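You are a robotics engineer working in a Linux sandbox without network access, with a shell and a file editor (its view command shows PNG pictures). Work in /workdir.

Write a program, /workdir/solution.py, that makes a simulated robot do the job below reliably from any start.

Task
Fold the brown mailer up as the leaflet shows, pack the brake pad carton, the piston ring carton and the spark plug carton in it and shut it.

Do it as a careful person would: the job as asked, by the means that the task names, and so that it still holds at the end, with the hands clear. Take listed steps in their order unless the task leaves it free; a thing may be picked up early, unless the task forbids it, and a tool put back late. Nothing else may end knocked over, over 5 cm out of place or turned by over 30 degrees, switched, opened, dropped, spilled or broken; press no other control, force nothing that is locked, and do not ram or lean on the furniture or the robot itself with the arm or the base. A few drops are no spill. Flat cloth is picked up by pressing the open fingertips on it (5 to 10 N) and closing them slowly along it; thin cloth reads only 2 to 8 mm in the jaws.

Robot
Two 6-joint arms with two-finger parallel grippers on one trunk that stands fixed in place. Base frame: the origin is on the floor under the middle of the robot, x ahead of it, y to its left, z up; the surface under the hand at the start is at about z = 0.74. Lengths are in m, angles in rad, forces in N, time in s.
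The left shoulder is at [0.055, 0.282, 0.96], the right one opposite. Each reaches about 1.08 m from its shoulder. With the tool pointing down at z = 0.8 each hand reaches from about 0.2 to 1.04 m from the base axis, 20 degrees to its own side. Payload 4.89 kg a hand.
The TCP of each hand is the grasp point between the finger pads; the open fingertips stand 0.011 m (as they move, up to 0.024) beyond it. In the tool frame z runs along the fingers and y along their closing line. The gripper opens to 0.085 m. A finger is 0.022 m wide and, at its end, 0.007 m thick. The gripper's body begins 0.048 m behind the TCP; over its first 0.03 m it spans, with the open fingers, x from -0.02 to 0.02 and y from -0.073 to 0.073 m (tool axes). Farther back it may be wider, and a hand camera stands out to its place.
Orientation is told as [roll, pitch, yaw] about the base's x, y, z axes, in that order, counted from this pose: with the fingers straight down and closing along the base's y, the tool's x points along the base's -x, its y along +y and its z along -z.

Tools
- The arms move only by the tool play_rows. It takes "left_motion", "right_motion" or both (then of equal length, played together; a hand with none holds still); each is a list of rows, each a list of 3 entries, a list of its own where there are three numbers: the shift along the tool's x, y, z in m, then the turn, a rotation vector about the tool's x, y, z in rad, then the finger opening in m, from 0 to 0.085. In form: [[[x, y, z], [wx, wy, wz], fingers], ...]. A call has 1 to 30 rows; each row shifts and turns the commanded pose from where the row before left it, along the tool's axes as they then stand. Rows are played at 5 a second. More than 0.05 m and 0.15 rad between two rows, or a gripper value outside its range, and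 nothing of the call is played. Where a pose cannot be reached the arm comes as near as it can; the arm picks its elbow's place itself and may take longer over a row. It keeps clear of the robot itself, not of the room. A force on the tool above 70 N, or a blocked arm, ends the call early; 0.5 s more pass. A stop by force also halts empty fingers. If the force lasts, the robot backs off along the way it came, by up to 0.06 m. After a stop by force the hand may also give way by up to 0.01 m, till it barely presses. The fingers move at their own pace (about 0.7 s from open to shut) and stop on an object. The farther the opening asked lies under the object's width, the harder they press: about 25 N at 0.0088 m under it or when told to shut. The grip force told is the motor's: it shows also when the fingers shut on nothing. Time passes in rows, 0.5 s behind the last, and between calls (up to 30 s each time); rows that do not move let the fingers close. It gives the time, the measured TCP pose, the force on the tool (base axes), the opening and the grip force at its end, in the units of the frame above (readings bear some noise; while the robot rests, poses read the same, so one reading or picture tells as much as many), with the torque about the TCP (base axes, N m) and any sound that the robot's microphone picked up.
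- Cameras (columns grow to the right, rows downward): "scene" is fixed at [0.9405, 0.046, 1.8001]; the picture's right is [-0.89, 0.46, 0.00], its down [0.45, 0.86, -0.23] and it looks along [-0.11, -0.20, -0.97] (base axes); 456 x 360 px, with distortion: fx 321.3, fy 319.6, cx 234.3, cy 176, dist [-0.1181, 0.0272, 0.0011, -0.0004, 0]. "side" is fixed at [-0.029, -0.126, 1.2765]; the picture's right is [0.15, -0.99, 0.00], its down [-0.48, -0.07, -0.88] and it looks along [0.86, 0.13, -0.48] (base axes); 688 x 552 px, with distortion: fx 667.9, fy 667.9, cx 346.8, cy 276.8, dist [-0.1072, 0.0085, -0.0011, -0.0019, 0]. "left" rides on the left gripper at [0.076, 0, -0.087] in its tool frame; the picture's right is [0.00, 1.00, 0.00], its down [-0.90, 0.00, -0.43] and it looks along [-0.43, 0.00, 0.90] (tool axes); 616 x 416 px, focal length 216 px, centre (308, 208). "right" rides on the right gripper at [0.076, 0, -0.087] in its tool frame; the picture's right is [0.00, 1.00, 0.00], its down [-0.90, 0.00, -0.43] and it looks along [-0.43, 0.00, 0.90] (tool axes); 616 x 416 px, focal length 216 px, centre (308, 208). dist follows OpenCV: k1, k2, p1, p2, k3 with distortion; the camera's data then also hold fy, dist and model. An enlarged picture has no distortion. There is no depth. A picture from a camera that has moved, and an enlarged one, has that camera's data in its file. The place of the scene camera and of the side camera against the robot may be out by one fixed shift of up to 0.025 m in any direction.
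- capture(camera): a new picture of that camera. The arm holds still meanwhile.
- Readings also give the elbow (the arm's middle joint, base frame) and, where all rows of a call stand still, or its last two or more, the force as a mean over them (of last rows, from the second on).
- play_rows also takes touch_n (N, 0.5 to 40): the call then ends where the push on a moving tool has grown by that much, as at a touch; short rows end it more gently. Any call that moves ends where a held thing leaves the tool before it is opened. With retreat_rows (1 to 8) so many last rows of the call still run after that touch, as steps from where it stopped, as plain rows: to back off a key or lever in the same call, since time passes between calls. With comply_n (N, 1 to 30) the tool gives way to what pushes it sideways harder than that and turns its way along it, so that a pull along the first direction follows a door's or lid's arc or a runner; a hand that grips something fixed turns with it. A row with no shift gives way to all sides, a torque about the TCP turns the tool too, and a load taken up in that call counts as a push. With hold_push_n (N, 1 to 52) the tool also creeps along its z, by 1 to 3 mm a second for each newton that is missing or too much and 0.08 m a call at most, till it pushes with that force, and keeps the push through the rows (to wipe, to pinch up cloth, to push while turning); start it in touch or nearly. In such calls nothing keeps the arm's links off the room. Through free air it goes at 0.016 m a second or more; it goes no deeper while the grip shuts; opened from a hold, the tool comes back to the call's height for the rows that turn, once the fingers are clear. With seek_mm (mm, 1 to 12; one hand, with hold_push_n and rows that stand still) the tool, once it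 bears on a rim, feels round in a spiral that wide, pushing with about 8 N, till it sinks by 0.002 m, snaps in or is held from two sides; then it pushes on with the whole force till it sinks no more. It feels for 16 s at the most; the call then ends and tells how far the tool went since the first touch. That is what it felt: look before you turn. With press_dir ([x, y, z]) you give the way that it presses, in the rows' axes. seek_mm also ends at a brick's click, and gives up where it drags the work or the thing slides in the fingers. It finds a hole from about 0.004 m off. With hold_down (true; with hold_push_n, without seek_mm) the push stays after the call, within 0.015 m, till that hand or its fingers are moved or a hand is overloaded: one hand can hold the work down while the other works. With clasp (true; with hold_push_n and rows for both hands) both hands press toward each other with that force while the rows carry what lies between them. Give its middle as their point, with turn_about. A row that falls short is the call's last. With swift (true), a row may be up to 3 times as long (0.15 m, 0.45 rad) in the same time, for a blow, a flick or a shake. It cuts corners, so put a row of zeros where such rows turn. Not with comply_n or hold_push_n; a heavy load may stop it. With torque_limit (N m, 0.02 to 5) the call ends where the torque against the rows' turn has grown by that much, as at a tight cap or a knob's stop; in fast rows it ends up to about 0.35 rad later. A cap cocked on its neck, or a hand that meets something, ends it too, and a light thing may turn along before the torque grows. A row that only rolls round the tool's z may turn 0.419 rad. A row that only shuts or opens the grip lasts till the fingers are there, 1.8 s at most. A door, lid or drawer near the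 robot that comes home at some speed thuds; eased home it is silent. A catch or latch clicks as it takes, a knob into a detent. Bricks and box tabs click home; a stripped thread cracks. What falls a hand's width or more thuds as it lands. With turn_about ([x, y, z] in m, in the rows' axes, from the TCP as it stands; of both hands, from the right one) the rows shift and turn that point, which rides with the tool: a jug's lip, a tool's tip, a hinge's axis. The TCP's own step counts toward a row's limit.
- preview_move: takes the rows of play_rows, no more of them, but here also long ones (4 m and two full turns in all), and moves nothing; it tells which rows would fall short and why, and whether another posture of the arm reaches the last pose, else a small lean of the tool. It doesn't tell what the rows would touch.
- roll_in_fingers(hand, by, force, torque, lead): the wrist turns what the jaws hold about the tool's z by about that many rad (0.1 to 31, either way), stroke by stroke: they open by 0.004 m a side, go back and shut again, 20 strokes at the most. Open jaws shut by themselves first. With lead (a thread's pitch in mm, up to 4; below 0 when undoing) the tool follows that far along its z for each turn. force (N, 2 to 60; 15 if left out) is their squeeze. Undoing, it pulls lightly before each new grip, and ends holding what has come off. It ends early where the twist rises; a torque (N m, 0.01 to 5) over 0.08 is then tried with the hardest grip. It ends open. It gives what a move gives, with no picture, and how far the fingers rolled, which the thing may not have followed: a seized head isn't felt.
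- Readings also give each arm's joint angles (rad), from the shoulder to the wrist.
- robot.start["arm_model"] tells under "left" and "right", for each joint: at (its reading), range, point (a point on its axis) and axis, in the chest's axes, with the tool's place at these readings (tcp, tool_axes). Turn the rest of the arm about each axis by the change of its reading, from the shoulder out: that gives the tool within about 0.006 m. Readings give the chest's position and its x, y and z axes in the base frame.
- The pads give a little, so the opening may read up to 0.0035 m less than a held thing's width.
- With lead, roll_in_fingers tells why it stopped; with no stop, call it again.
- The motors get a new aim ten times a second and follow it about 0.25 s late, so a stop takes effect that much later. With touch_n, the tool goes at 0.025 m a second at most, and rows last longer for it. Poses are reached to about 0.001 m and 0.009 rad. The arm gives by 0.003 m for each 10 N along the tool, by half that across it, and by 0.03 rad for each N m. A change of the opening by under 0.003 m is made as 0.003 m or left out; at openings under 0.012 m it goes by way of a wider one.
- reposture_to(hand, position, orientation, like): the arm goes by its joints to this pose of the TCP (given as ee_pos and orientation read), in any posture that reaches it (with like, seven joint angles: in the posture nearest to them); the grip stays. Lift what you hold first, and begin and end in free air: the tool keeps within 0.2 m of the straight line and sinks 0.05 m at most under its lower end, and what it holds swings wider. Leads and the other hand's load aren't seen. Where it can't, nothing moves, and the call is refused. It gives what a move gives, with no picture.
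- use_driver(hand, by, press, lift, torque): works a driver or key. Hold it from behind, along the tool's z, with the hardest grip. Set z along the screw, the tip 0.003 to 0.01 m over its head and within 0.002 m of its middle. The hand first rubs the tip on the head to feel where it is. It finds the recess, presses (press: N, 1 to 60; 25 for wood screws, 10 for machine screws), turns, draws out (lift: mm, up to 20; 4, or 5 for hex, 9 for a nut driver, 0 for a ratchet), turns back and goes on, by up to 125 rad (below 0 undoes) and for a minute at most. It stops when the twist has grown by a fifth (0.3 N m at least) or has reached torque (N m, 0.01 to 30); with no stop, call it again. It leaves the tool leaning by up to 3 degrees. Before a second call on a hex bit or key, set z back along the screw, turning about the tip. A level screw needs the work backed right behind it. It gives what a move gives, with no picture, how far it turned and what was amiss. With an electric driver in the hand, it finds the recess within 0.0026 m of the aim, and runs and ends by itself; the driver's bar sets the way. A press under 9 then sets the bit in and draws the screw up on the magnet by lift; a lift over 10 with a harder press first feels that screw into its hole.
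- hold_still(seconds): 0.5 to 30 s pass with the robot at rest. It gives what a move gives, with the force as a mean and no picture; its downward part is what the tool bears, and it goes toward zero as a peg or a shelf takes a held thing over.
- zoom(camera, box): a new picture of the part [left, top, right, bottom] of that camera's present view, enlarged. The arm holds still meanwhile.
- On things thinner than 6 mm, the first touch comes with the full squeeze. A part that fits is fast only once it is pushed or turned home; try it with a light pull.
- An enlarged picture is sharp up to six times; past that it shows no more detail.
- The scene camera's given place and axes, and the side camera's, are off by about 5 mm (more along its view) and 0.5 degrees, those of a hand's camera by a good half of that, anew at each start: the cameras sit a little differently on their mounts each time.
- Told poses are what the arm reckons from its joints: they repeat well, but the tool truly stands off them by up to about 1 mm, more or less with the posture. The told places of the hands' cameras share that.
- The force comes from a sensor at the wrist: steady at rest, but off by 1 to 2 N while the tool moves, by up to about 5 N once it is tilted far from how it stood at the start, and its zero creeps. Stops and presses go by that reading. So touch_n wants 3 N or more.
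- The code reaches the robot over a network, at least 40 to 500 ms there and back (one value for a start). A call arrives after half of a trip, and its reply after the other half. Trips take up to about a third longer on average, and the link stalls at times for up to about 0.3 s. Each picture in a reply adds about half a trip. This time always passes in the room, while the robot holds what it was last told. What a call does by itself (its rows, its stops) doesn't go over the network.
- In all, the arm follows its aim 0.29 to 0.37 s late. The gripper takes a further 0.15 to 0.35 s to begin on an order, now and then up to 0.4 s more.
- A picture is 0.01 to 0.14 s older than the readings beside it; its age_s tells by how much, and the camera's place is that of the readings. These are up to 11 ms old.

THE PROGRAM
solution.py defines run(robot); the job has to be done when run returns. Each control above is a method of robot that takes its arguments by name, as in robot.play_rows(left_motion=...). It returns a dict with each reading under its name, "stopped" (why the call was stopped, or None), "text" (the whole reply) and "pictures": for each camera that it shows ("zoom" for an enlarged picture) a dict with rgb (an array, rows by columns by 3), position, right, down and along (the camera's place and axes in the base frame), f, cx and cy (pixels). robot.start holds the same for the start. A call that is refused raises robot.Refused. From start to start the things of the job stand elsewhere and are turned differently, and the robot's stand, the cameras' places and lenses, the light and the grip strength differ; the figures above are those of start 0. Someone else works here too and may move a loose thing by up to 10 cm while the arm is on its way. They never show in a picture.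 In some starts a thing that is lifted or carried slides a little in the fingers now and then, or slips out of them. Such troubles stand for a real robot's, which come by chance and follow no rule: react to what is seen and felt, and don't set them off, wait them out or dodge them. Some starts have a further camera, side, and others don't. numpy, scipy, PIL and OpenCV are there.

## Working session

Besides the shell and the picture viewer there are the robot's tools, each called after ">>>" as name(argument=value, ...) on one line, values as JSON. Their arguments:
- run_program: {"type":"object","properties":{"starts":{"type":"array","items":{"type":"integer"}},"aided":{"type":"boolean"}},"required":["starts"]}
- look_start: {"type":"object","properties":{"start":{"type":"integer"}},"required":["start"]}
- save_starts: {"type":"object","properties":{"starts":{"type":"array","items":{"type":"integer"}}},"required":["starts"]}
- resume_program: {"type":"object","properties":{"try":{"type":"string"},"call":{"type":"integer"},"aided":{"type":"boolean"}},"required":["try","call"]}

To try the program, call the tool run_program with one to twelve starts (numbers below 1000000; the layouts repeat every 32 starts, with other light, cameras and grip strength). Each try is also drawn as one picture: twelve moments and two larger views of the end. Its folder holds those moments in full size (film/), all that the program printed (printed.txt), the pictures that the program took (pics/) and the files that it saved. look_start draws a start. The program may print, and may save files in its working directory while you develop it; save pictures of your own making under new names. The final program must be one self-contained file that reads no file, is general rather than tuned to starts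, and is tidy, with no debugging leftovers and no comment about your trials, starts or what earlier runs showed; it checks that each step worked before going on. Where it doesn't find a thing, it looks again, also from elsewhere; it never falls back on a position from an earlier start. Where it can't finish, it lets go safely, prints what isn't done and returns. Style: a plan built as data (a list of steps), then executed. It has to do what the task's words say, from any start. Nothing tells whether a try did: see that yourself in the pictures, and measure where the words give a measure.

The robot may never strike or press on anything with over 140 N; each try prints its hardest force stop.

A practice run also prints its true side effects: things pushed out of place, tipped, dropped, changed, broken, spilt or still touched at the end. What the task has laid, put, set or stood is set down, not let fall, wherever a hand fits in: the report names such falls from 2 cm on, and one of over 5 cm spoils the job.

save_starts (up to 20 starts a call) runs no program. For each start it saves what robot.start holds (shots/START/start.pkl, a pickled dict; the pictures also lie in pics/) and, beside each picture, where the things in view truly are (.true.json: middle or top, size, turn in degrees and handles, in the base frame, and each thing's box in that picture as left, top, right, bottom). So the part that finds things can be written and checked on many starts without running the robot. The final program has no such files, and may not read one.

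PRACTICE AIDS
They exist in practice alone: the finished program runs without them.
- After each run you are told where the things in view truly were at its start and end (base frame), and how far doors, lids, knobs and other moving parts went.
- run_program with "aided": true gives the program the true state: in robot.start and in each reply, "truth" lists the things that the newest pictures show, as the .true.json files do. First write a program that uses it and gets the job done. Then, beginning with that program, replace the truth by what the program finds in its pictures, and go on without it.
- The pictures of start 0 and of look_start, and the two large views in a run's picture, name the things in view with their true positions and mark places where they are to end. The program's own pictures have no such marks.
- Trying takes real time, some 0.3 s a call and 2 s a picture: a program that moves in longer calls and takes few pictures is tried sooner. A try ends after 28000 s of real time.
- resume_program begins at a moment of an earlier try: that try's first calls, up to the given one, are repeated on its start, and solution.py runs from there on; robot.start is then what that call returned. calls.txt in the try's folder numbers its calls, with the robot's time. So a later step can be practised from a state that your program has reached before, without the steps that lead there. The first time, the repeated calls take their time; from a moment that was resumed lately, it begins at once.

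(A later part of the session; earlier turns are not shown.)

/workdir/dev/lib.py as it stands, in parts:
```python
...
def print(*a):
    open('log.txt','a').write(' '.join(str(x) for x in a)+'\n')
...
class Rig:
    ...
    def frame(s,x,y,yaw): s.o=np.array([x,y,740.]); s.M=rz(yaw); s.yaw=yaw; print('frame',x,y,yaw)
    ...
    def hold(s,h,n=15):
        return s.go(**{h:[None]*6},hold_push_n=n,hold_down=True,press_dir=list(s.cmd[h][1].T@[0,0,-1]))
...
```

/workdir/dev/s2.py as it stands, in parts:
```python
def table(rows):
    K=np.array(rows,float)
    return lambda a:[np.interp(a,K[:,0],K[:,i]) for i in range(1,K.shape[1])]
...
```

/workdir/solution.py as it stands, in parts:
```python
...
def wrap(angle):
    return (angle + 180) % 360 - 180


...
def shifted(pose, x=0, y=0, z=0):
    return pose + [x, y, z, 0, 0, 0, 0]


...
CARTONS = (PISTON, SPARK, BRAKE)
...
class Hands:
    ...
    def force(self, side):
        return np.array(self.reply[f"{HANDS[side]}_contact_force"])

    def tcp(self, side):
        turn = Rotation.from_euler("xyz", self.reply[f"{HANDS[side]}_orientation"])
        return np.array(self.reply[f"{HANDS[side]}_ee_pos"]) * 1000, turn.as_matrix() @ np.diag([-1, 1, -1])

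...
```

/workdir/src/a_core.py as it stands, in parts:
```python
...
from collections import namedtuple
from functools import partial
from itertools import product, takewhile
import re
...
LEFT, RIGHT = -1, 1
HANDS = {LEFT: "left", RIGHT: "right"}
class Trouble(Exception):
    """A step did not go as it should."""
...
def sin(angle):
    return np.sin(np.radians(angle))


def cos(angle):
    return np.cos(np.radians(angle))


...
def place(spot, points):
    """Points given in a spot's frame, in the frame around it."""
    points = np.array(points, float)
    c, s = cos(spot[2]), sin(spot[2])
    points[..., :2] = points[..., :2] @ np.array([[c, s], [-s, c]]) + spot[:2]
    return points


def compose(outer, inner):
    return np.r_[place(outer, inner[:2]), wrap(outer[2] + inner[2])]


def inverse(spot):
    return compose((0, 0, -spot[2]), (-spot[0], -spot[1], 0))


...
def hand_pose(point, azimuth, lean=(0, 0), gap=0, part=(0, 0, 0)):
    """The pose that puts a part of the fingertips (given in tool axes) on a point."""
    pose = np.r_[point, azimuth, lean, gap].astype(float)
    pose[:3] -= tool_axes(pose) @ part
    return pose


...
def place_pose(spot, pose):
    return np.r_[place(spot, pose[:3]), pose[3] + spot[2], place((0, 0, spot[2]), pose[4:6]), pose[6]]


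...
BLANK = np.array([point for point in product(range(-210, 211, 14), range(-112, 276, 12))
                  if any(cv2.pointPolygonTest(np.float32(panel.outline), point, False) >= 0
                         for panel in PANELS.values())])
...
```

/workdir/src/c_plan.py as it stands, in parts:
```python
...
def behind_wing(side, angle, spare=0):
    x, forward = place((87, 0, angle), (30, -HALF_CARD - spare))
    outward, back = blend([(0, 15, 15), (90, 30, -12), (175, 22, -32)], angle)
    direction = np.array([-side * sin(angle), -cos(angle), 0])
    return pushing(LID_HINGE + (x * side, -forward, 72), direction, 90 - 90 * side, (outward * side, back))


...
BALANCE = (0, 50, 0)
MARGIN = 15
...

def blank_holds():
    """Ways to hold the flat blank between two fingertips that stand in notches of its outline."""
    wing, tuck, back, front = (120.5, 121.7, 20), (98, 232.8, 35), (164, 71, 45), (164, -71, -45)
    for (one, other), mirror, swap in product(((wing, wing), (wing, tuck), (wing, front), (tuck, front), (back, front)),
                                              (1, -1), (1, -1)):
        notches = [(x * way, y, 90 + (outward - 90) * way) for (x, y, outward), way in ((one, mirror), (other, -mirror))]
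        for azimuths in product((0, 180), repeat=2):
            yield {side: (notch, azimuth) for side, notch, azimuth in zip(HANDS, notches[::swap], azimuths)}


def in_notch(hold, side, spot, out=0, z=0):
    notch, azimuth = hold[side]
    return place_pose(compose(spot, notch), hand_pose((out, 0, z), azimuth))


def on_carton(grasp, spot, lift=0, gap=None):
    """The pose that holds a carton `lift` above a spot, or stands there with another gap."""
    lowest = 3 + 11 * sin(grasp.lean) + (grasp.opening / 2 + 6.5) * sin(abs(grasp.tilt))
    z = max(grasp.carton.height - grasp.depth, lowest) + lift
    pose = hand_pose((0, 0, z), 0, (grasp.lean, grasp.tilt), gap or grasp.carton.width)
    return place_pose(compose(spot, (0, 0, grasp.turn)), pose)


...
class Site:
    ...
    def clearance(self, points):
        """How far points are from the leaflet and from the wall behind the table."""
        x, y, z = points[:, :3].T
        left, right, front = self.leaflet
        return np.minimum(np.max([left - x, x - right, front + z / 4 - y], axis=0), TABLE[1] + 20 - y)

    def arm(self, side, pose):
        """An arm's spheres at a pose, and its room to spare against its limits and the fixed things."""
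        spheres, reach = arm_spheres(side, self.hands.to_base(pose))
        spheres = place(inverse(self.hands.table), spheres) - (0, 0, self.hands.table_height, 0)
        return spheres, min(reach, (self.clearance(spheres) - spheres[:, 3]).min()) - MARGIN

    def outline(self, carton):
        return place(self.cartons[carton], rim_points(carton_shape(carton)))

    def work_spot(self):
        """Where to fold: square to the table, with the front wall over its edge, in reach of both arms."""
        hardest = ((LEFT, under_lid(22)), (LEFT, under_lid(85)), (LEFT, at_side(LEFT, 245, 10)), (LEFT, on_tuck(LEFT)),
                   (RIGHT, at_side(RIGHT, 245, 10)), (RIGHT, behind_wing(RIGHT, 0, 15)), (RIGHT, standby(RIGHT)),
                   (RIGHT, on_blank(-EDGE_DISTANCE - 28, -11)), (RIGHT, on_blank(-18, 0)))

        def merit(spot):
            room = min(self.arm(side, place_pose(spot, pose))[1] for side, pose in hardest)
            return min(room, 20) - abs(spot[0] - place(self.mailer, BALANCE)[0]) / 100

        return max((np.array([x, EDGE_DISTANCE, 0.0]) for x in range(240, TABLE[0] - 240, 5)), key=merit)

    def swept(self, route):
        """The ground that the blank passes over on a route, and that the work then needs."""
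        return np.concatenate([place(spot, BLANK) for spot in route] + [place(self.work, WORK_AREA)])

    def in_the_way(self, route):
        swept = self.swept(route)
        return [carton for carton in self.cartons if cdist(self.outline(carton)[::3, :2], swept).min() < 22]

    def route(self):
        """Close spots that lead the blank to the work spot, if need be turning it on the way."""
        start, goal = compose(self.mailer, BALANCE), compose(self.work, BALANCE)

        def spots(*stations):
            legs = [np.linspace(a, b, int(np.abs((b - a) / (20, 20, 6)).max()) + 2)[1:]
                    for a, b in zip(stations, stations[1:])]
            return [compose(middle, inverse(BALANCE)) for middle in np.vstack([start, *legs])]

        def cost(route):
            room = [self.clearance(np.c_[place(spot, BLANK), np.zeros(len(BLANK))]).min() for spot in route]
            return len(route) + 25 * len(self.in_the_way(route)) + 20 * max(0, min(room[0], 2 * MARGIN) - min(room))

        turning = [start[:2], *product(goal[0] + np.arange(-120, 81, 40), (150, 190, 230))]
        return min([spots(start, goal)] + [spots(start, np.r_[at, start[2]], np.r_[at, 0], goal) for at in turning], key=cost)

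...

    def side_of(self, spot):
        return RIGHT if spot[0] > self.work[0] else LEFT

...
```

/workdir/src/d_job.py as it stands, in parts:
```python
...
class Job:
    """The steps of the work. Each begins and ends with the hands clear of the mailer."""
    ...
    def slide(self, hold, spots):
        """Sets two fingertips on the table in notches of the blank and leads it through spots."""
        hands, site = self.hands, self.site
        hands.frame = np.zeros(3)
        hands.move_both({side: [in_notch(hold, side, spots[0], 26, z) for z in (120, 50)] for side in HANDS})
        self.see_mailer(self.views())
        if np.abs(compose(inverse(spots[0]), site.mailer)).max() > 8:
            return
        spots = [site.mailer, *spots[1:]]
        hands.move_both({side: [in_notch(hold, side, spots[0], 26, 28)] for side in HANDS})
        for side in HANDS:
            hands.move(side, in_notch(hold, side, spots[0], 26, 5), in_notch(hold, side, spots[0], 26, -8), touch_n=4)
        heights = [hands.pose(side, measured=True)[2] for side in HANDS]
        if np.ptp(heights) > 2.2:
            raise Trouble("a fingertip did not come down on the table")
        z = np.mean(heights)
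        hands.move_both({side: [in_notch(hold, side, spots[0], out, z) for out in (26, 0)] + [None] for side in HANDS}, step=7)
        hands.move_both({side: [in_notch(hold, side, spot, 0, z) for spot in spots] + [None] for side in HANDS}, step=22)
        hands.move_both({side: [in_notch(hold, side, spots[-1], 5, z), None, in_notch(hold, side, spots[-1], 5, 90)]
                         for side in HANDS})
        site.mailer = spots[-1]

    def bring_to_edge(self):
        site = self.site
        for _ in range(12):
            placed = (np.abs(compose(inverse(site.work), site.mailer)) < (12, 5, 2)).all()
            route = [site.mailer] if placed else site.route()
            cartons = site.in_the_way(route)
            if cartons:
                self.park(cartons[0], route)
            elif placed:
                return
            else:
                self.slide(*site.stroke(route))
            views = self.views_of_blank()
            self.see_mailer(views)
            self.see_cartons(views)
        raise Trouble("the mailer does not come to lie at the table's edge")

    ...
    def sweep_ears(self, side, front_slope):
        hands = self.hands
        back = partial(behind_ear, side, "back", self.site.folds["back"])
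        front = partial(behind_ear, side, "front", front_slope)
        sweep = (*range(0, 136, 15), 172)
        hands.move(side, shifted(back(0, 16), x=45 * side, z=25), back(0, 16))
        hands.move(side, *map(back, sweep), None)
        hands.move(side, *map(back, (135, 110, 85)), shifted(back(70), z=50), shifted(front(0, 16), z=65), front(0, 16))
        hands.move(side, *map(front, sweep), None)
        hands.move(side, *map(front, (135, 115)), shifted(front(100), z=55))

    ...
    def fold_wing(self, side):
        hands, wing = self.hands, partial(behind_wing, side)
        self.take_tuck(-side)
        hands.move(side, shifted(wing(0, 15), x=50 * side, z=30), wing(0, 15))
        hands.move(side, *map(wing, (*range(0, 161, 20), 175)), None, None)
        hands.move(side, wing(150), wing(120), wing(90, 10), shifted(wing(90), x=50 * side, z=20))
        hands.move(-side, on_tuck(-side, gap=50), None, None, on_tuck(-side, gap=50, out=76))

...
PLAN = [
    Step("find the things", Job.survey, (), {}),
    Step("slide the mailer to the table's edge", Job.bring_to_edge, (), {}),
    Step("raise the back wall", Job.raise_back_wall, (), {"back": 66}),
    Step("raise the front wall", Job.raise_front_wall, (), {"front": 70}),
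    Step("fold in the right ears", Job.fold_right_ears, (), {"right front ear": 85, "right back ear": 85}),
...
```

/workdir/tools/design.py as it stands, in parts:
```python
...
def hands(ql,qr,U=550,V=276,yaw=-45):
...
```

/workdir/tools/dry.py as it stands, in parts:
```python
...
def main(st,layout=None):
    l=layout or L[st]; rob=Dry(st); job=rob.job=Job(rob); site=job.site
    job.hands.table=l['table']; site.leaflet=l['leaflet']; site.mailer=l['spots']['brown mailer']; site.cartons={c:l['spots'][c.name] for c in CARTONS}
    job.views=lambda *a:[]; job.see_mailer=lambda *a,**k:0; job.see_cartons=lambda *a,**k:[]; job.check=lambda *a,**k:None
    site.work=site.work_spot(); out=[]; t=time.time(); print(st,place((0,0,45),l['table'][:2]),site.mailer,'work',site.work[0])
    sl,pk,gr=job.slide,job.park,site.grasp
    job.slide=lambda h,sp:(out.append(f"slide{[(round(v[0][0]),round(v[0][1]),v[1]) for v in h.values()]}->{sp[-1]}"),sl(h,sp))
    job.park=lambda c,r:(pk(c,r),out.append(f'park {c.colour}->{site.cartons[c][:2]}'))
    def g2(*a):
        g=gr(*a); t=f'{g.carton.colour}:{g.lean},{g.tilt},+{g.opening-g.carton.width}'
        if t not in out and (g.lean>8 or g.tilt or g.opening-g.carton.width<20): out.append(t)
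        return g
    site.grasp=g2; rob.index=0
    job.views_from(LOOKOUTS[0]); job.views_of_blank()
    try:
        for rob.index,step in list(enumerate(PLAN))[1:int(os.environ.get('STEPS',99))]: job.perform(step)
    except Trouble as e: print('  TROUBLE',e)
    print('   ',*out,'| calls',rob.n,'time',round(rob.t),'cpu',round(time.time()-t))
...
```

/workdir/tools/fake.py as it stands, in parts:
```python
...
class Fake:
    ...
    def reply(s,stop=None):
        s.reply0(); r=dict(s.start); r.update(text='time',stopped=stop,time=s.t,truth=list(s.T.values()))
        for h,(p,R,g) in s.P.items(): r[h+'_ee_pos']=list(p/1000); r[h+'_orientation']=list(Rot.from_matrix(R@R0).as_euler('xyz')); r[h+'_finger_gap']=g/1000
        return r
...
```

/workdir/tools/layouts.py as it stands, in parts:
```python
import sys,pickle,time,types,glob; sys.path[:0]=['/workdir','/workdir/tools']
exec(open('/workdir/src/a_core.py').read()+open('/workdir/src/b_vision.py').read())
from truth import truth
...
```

```bash
cd /workdir && python3 - <<'E'
p='src/c_plan.py'; s=open(p).read()
a=s.index('def blank_holds'); b=s.index('def on_carton')
s=s[:a]+'''def blank_holds():
    """Ways to hold the flat blank between two fingertips that stand in notches of its outline."""
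    wing, tuck, back, front = (120.5, 121.7, 20), (98, 232.8, 35), (164, 71, 45), (164, -71, -45)
    for pair, mirror in product(((wing, wing), (wing, tuck), (wing, front), (tuck, front), (back, front)), (1, -1)):
        notches = [(x * way, y, 90 + (outward - 90) * way) for (x, y, outward), way in zip(pair, (-mirror, mirror))]
        for left, right in (notches, notches[::-1]):
            for leans, azimuths in product(((0, 0), (0, 18), (18, 0)), product((0, 180), repeat=2)):
                yield dict(zip(HANDS, zip((left, right), azimuths, leans)))


def in_notch(hold, side, spot, out=0, z=0):
    notch, azimuth, lean = hold[side]
    pose = hand_pose((out - 11 + 3 * sin(lean), 0, z), azimuth, (-lean, 0), part=(-11 * cos(azimuth), 0, 0))
    return place_pose(compose(spot, notch), pose)


HOLDS = sorted(blank_holds(), key=lambda hold: hold[LEFT][2] + hold[RIGHT][2])
ENTRY = 26
HELD_BLANK = np.vstack([BLANK, *(place(notch, (ENTRY + 4, 0)) for notch in {hold[LEFT][0] for hold in HOLDS})])


'''+s[b:]
s=s.replace('[place(spot, BLANK) for spot in route] + [place(self.work','[place(spot, HELD_BLANK) for spot in route] + [place(self.work')
a=s.index('    def route(self):'); b=s.index('    def side_of')
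s=s[:a]+'''    def routes(self):
        """Chains of spots that lead the blank to the work spot: straight there, or turning it on the way."""
        start, goal = compose(self.mailer, BALANCE), compose(self.work, BALANCE)
        turning = [start[:2], *product(goal[0] + np.arange(-120, 81, 40), (150, 190, 230))]
        for stops in [(start, goal)] + [(start, np.r_[at, start[2]], np.r_[at, 0], goal) for at in turning]:
            legs = [np.linspace(a, b, int(np.abs((b - a) / (20, 20, 6)).max() + 1.9))[1:] for a, b in zip(stops, stops[1:])]
            yield [compose(middle, inverse(BALANCE)) for middle in np.vstack([start, *legs])]

    def effort(self, route):
        room = [self.clearance(np.c_[place(spot, BLANK), np.zeros(len(BLANK))]).min() for spot in route]
        return len(route) + 25 * len(self.in_the_way(route)) + 20 * max(0, min(room[0], 2 * MARGIN) - min(room))

    def strokes(self, route):
        """Splits a route into holds and the spots that each leads through. Empty if the arms can't follow it."""
        @cache
        def finger(side, grip, index):
            pose, entry = (in_notch({side: grip}, side, route[index], out, 50) for out in (0, ENTRY))
            spheres, room = self.arm(side, pose)
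            return pose[:2], spheres, min(room, self.arm(side, entry)[1], *(pose[:2] - MARGIN), *(entry[:2] - 5))

        def possible(hold, index):
            (left_tip, left, left_room), (right_tip, right, right_room) = (finger(*each, index) for each in hold.items())
            crossed = (right_tip - left_tip) @ (cos(-30), sin(-30)) < 60
            return min(left_room, right_room) > 0 and not crossed \\
                and (cdist(left[:, :3], right[:, :3]) - left[:, 3:] - right[:, 3]).min() > 3 * MARGIN

        strokes, first = [], 0
        while first < len(route) - 1:
            ends = [next((k for k in range(first, len(route)) if not possible(hold, k)), len(route)) for hold in HOLDS]
            if max(ends) < first + 2:
                return []
            strokes.append((HOLDS[np.argmax(ends)], route[first:max(ends)]))
            first = max(ends) - 1
        return strokes

    def way_to_work(self):
        """The easiest route that the arms can follow, and its first stroke."""
        for route in sorted(self.routes(), key=self.effort):
            for stroke in self.strokes(route):
                return route, stroke
        raise Trouble("there is no room to slide the mailer")

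'''+s[b:]
open(p,'w').write(s)
p='src/a_core.py'; s=open(p).read()
s=s.replace('from functools import partial','from functools import cache, partial').replace('product, takewhile','product')
open(p,'w').write(s)
p='src/d_job.py'; s=open(p).read()
s=s.replace('route = [site.mailer] if placed else site.route()','route, stroke = ([site.mailer], None) if placed else site.way_to_work()')
s=s.replace('self.slide(*site.stroke(route))','self.slide(*stroke)')
s=s.replace('spots[0], 26,','spots[0], ENTRY,').replace('for out in (26, 0)','for out in (ENTRY, 0)').replace('for z in (120, 50)]','for z in (70, 50)]').replace('spots[-1], 5, 90)','spots[-1], 5, 55)')
open(p,'w').write(s)
E
python3 --version; sed -i 's/round(v\[0\]\[1\]),v\[1\])/round(v[0][1]),*v[1:])/' tools/dry.py
cat > tools/dryall.sh <<'E'
#!/bin/bash
cd /workdir; (python3 tools/dry.py $(seq 0 15) > tmp/a.txt 2>&1 & python3 tools/dry.py $(seq 16 31) > tmp/b.txt 2>&1; wait); cat tmp/a.txt tmp/b.txt | tr -s ' ' | sed 's/\. / /g; s/, /,/g' > tmp/all.txt
E
chmod +x tools/dryall.sh; STEPS=2 tools/dryall.sh; python3 - <<'E'
import re
T=re.split(r'\n(?=\d)',open('/workdir/tmp/all.txt').read())
print([(t.split()[0],t.count('park '),t.count('slide[')) for t in T])
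for t in T:
    if '#' in t or 'TROUBLE' in t or t.count('slide[')>2 or 'Error' in t: print(t[:600])
E
```

```text
Python 3.13.15
[('0', 2, 1), ('1', 1, 1), ('2', 2, 2), ('3', 1, 1), ('4', 1, 1), ('5', 2, 2), ('6', 2, 3), ('7', 2, 1), ('8', 2, 2), ('9', 3, 2), ('10', 2, 2), ('11', 2, 1), ('12', 1, 1), ('13', 2, 2), ('14', 2, 1), ('15', 2, 2), ('16', 2, 2), ('17', 1, 1), ('18', 3, 1), ('19', 2, 1), ('20', 2, 2), ('21', 2, 3), ('22', 1, 1), ('23', 2, 2), ('24', 1, 2), ('25', 2, 1), ('26', 3, 1), ('27', 1, 3), ('28', 2, 2), ('29', 2, 2), ('30', 1, 1), ('31', 2, 1)]
6 [200 250.] [ 407 169 -145.] work 330.0
 park blue->[ 55 180.] park red->[180 455.] slide[(164,-71,0,0),(-98,233,180,18)]->[320 192 -93.] slide[(-164,-71,0,0),(120,122,0,0)]->[327 77 -6.] slide[(-120,122,0,0),(120,122,0,0)]->[330 73 0.] | calls 48 time 103 cpu 5
7 [250 250.] [302 186 -27.] work 280.0
 #18 t41 park:1009<<lambda>:59 fixed 12 carton 23
 #19 t42 set_down:999<park:1010 fixed 12
 #20 t43 set_down:1002<park:1010 fixed 12
 #21 t45 set_down:1003<park:1010 fixed 12
 park blue->[ 55 430.] park red->[180 455.] slide[(-120,122,0,0),(120,122,0,0)]->[280 73 0.] | calls 31 time 67 cpu 2
10 [150 200.] [479 172 7.] work 420.0
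 #15 t33 pick_up:986<park:1007 reach 26 fixed 11 mailer 28 carton 3
 #16 t34 pick_up:989<park:1007 reach 26 fixed 12 mailer 32 carton 0
 park blue->[155 355.] yellow:8,-8,+12 park yellow->[780 255.] slide[(-120,122,0,0),(164,-71,0,0)]->[432 93 1.] slide[(-120,122,0,0),(120,122,0,0)]->[420 73 0.] | calls 39 time 76 cpu 2
12 [150 300.] [369 171 -6.] work 335.0
 #13 t33 slide:1019<<lambda>:58 reach 13 fixed 29
 park red->[130 405.] slide[(-120,122,0,0),(120,122,0,0)]->[335 73 0.] | calls 21 time 50 cpu 1
13 [150 300.] [428 211 0.] work 335.0
 #34 t67 slide:1026<<lambda>:58 fixed 13 mailer 15
 #35 t69 slide:1031<<lambda>:58 fixed 13 mailer 2
 park blue->[180 430.] park red->[ 80 230.] slide[(-120,122,0,0),(164,-71,0,0)]->[361 112 0.] slide[(-120,122,0,0),(120,122,180,0)]->[335 73 0.] | calls 39 time 80 cpu 2
16 [150 300.] [414 127 12.] work 335.0
 #34 t66 slide:1026<<lambda>:58 q7 31 fixed 12 mailer 14
 #35 t68 slide:1031<<lambda>:58 q7 31 fixed 12 mailer 3
 park blue->[105 380.] park red->[ 80 255.] slide[(-120,122,0,0),(164,-71,0,0)]->[355 86 3.] slide[(-120,122,0,0),(120,122,0,0)]->[335 73 0.] | calls 39 time 78 cpu 1
21 [250 250.] [ 305 191 -126.] work 280.0
 park blue->[130 455.] park red->[ 55 380.] slide[(164,-71,0,0),(-98,233,180,18)]->[270 190 -90.] slide[(-164,-71,0,0),(120,122,0,0)]->[277 78 -6.] slide[(-120,122,0,0),(120,122,0,0)]->[280 73 0.] | calls 47 time 98 cpu 4
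25 [250 250.] [382 149 -36.] work 280.0
 #18 t38 park:1009<<lambda>:59 fixed 12 carton 25
 #19 t39 set_down:999<park:1010 fixed 12 carton 36
 #20 t41 set_down:1002<park:1010 fixed 12 carton 35
 #21 t42 set_down:1003<park:1010 fixed 12 carton 37
 park blue->[ 80 405.] park red->[180 455.] slide[(-120,122,0,0),(120,122,0,0)]->[280 73 0.] | calls 31 time 65 cpu 2
27 [250 250.] [ 273 276 -116.] work 280.0
 park red->[ 55 380.] slide[(164,-71,0,0),(-98,233,180,18)]->[257 207 -81.] slide[(-164,-71,0,0),(120,122,0,0)]->[277 80 -6.] slide[(-120,122,0,0),(120,122,0,0)]->[280 73 0.] | calls 37 time 83 cpu 3
```

```bash
cd /workdir && tools/dryall.sh; python3 - <<'E'
import re,collections
T=re.split(r'\n(?=\d)',open('/workdir/tmp/all.txt').read()); D=collections.defaultdict(list)
for t in T:
    for l in t.split('\n'):
        if '#' in l:
            w=l.split(); v=dict(zip(w[3::2],map(float,w[4::2])))
            k=[(k,x) for k,x in v.items() if x<dict(reach=15,q7=5,hands=20,fixed=10,carton=6,mailer=2.5 if 'stand_by' in l else -1)[k]]
            if k: D[w[2]].append(t.split()[0]+':'+''.join(f'{a[0]}{b:.0f}' for a,b in k))
        if 'TROUBLE' in l or 'Error' in l: print(t.split()[0],l)
for k,v in D.items(): print(k,*v[:14])
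print(re.findall(r'\w+:\d+,-?\d+,\+\d+',''.join(T)))
E
```

```text
pick_up:986<park:1007 10:c3
pick_up:989<park:1007 10:c0
slide:1019<<lambda>:58 12:r13
pick_up:979<pack:1193 17:r14 27:r8
pick_up:992<pack:1193 17:c2 27:r9c2
pick_up:985<pack:1193 27:r10
pick_up:986<pack:1193 27:r11
pick_up:989<pack:1193 27:r11c1
pack:1196 27:r9
sweep_ears:1090<fold_right_ears:1098 30:r-6
fold_wing:1224 30:r-9
['red:16,0,+24', 'yellow:16,0,+24', 'yellow:8,-8,+12', 'red:24,0,+24', 'yellow:16,0,+24', 'yellow:32,0,+24', 'red:16,0,+24', 'blue:16,0,+24', 'yellow:24,-8,+24', 'yellow:24,0,+24']
```

```bash
cd /workdir && head -c 700 runs/042_start4/calls.txt; echo; tail -3 runs/042_start4/calls.txt | cut -c1-200; ls runs/042_start4 runs/042_start4/pics | head -40; du -sh runs; df -h . | tail -1
```

```text
1 2.9 s play_rows
2 4.8 s play_rows
3 7.5 s play_rows
4 9.1 s play_rows
5 10.4 s hold_still
6 14.4 s play_rows
7 16.8 s play_rows
8 18.4 s play_rows
9 22.2 s play_rows
10 24.4 s play_rows
11 28.0 s play_rows
12 31.0 s play_rows
13 34.8 s play_rows
14 36.4 s play_rows
15 41.6 s play_rows
16 43.8 s play_rows
17 46.8 s play_rows
18 49.6 s play_rows
19 52.1 s play_rows
20 57.0 s play_rows
21 61.2 s play_rows
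22 64.4 s play_rows
23 67.8 s play_rows
24 69.7 s play_rows
25 71.5 s play_rows
26 73.2 s play_rows
27 74.7 s play_rows
28 75.9 s play_rows
29 80.7 s play_rows
30 84.1 s play_rows
31 87.4 s play_rows
32 90.8 s play_rows
33 92.6 s play_rows
34 96.5 s play_rows
35 98.5 s play_rows
36 100.7 s p
157 346.9 s play_rows
158 352.8 s hold_still
159 353.1 s zoom
runs/042_start4:
b.pkl
b.png
c.pkl
c.png
calls.txt
d.pkl
d.png
e.pkl
e.png
f.pkl
f.png
film
film.png
g.pkl
g.png
log.txt
pics
printed.txt
solution.py

runs/042_start4/pics:
175_zoom.json
175_zoom.png
182_zoom.json
182_zoom.png
187_zoom.json
187_zoom.png
190_zoom.json
190_zoom.png
198_zoom.json
198_zoom.png
202_zoom.json
202_zoom.png
208_zoom.json
208_zoom.png
579M	runs
/dev/vda        252G  2.2G   79G   3% /
```

```bash
cd /workdir && python3 - <<'E'
p='src/d_job.py'; s=open(p).read()
s=s.replace('shifted(back(0, 16), x=45 * side, z=25)','shifted(back(0, 16), x=32 * side, z=15)').replace('shifted(wing(0, 15), x=50 * side, z=30)','shifted(wing(0, 15), x=30 * side)')
open(p,'w').write(s)
p='src/c_plan.py'; s=open(p).read()
s=s.replace('(RIGHT, behind_wing(RIGHT, 0, 15))','(RIGHT, shifted(behind_wing(RIGHT, 0, 15), x=30))')
open(p,'w').write(s)
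E
python3 tools/dry.py 30 | cut -c1-200
cat > dev/wrap.py <<'E'


# ===== DEV WRAPPER =====
import pickle, sys, base64, traceback
np.set_printoptions(precision=1, suppress=True, linewidth=250)
SHORT={'front wall':'F','back wall':'B','lid':'Lid','tuck flap':'T','left front ear':'LFE','right front ear':'RFE','left back ear':'LBE','right back ear':'RBE',
 'left outer wall':'LO','left wall top':'LT','left inner wall':'LI','right outer wall':'RO','right wall top':'RT','right inner wall':'RI','left lid wing':'LW','right lid wing':'RW'}
MINE={'front':'F','back':'B','lid':'Lid','tuck':'T','left front ear':'LFE','right front ear':'RFE','left back ear':'LBE','right back ear':'RBE',
 'left wall':'LO','left rim':'LT','left lining':'LI','right wall':'RO','right rim':'RT','right lining':'RI','left wing':'LW','right wing':'RW'}
def log(*a): open('log.txt','a').write(' '.join(str(x) for x in a)+'\n')
def fm(v,k=0): return ','.join(f'{x:.{k}f}' for x in v)
class Spy:
    def __init__(s,robot):
        s.r=robot; s.Refused=robot.Refused; s.start=robot.start; s.n=0; s.T={}; s.P={}; s.job=None; s.pics=[]; s.upd(robot.start); s.k=0
    def upd(s,r): s.T.update({t['name'].replace('brown mailer ',''):t for t in r.get('truth',[])})
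    def true(s,name):
        t=s.T.get(name)
        return None if t is None else compose(inverse(s.job.hands.table),np.r_[np.array(t['centre'][:2])*1000,t['yaw']])
    def angles(s,all=False):
        o=[]
        for n,a in SHORT.items():
            if n in s.T and (abs(s.T[n]['now']-s.P.get(n,0))>=2 and not all or all and abs(s.T[n]['now'])>=2):
                s.P[n]=s.T[n]['now']; o.append(f"{a}={s.P[n]:.0f}")
        m=s.job.site.mailer
        if m is not None:
            for n in ['brown mailer']+[c.name for c in CARTONS]:
                if n in s.T:
                    t=s.T[n]; k=np.r_[np.array(t['centre'])*1000,t['yaw'],t.get('tilt',0)]
                    if np.abs(k-s.P.get(n,k)).max()>1.5 or all and n[:5]=='brown':
                        o.append(f"{n[:3] if n[:5]!='brown' else ''}@{fm(compose(inverse(m),s.true(n)))}"+(f"z{k[2]-740:.0f}" if n[:5]!='brown' or k[2]>743 else '')+(f" tilt{k[4]:.0f}" if k[4] else '')); s.P[n]=k
                    s.P.setdefault(n,k)
        return ' '.join(o)
    def __getattr__(s,name):
        def call(**kw):
            r=getattr(s.r,name)(**kw); s.n+=1; s.upd(r); H=s.job.hands
            if name=='capture': s.pics.append((kw['camera'],r['pictures'][kw['camera']])); return r
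            f=sys._getframe(1)
            while f.f_code.co_name in('move','move_both'): f=f.f_back
            old,H.reply=H.reply,r; o=[]
            for side,h in HANDS.items():
                if h+'_motion' in kw:
                    m=H.pose(side,True); e=place((0,0,-H.table[2]-H.frame[2]),H.tcp(side)[0]-H.aim[side][0])
                    o.append(f"{h[0].upper()} {fm(m[:2])},{m[2]:.1f} F{fm(place((0,0,-H.table[2]-H.frame[2]),H.force(side)))} g{m[6]:.1f}"+(' ERR'+fm(e) if np.linalg.norm(e)>2.5 else ''))
            H.reply=old
            extra=[l[:110] for l in r['text'].split('\n') if not l.startswith(('time','left_','right_','chest','left joints','right joints','stops so far','hardest press'))]
            extra=['touch' if 'changed by as much' in e else e for e in extra]
            log(f"#{s.n} {f.f_code.co_name}",*o,'|',s.angles(),*(['>>']+extra if extra else []))
            return r
        return call
_Job=Job
def _init(self,robot,_o=Job.__init__):
    _o(self,Spy(robot)); self.robot.job=self
    if STATE:
        d=pickle.loads(base64.b64decode(STATE)); self.robot.n=d['n']; self.robot.T={**d['T'],**self.robot.T}
        self.hands.__dict__.update(d['hands']); self.site.__dict__.update(d['site']); self.mounts=d['mounts']
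        self.site.cartons={c:d['cartons'][c.name] for c in CARTONS if c.name in d['cartons']}
Job.__init__=_init
def _state(self):
    return dict(n=self.robot.n,T=dict(self.robot.T),mounts=self.mounts,hands={k:v for k,v in self.hands.__dict__.items() if k in('table','table_height','frame','opening')},
                site={k:v for k,v in self.site.__dict__.items() if k not in('hands','cartons')},cartons={c.name:v for c,v in self.site.cartons.items()})
def _views(self,*sides,_o=Job.views):
    s=self.robot; s.pics=[]; v=_o(self,*sides)
    pickle.dump(dict(_state(self),pics=s.pics,step=s.k,caller=sys._getframe(1).f_code.co_name),open(f'look_{s.n:03d}.pkl','wb')); return v
Job.views=_views
def _see(self,views,*a,_o=Job.see_mailer,**k):
    r=_o(self,views,*a,**k); s=self.robot; t=s.true('brown mailer'); site=self.site; inv={v:k for k,v in SHORT.items()}
    e=compose(inverse(t),site.mailer) if t is not None else site.mailer
    log(f'  see#{s.n} err',fm(e,1),'->',r,*[f"{MINE[n]}={a:.0f}"+(f"({s.T[inv[MINE[n]]]['now']:.0f})" if inv[MINE[n]] in s.T else '') for n,a in site.folds.items() if inv[MINE[n]] not in s.T or abs(a-s.T[inv[MINE[n]]]['now'])>3])
    if CHEAT and t is not None and np.abs(e).max()>3: site.mailer=t; log('!! used truth',fm(e,1))
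    return r
Job.see_mailer=_see
def _cart(self,views,*a,_o=Job.see_cartons,**k):
    old=dict(self.site.cartons); r=_o(self,views,*a,**k); o=[]
    for c,sp in self.site.cartons.items():
        t=self.robot.true(c.name); m=90 if c.length==c.width else 180
        if sp is not old.get(c): o.append(c.colour+(' err '+fm(np.r_[sp[:2]-t[:2],(sp[2]-t[2]+m/2)%m-m/2]) if t is not None else ' '+fm(sp)))
    log(f'  cartons#{self.robot.n}',*o); return r
Job.see_cartons=_cart
def _perform(self,step,_o=Job.perform):
    s=self.robot; s.k=k=PLAN.index(step)
    if k<FIRST or k>LAST: return
    pickle.dump(_state(self),open(f'state_{k}_{s.n}.pkl','wb')); n=s.n
    try: return _o(self,step)
    except Exception as e:
        log('!!',type(e).__name__,e,'' if isinstance(e,Trouble) else traceback.format_exc()); raise
    finally: log(f'== {k} {step.title} #{n}-{s.n} t{self.hands.reply["time"]:.0f}',s.angles(True))
Job.perform=_perform
E
cat > tools/build.py <<'E'
"""build.py final | build.py dev [cheat] [last=K] [from=runs/NNN_startS:K]"""
import sys,glob,base64
src=''.join(open(f).read() for f in sorted(glob.glob('/workdir/src/*.py'))); A=dict((a.split('=')+[1])[:2] for a in sys.argv[1:])
if 'final' not in A:
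    st,first='',0
    if 'from' in A:
        d,k=A['from'].split(':'); f=sorted(glob.glob(f'/workdir/{d}/state_{k}_*.pkl'),key=lambda f:int(f[:-4].split('_')[-1]))[0]; st=base64.b64encode(open(f,'rb').read()).decode(); first=int(k); print('resume call',f[:-4].split('_')[-1])
    src+=open('/workdir/dev/wrap.py').read()+f"\nCHEAT={'cheat' in A}; FIRST={first}; LAST={A.get('last',99)}; STATE={st!r}\n"
    if 'extra' in A: src+=open('/workdir/dev/'+A['extra']+'.py').read()
open('/workdir/solution.py','w').write(src); compile(src,'solution.py','exec'); print(len(src.split('\n')),'lines')
E
python3 tools/build.py dev cheat
```

```text
30 [150. 350.] [461. 128.  -7.] work 295.0
  #44 t108 sweep_ears:1090<fold_right_ears:1098 reach 6 mailer 10
  #63 t160 get_under_side:1130<crease_left_wall:1157 reach 14 mailer 0
  #145 t324 fold_wing:1224 reach 10 mailer 15
    park red->[ 55. 380.] slide[(-120, 122, 0, 0), (120, 122, 0, 18)]->[295.  73.   0.] yellow:24,0,+24 | calls 184 time 417 cpu 10
1384 lines
```

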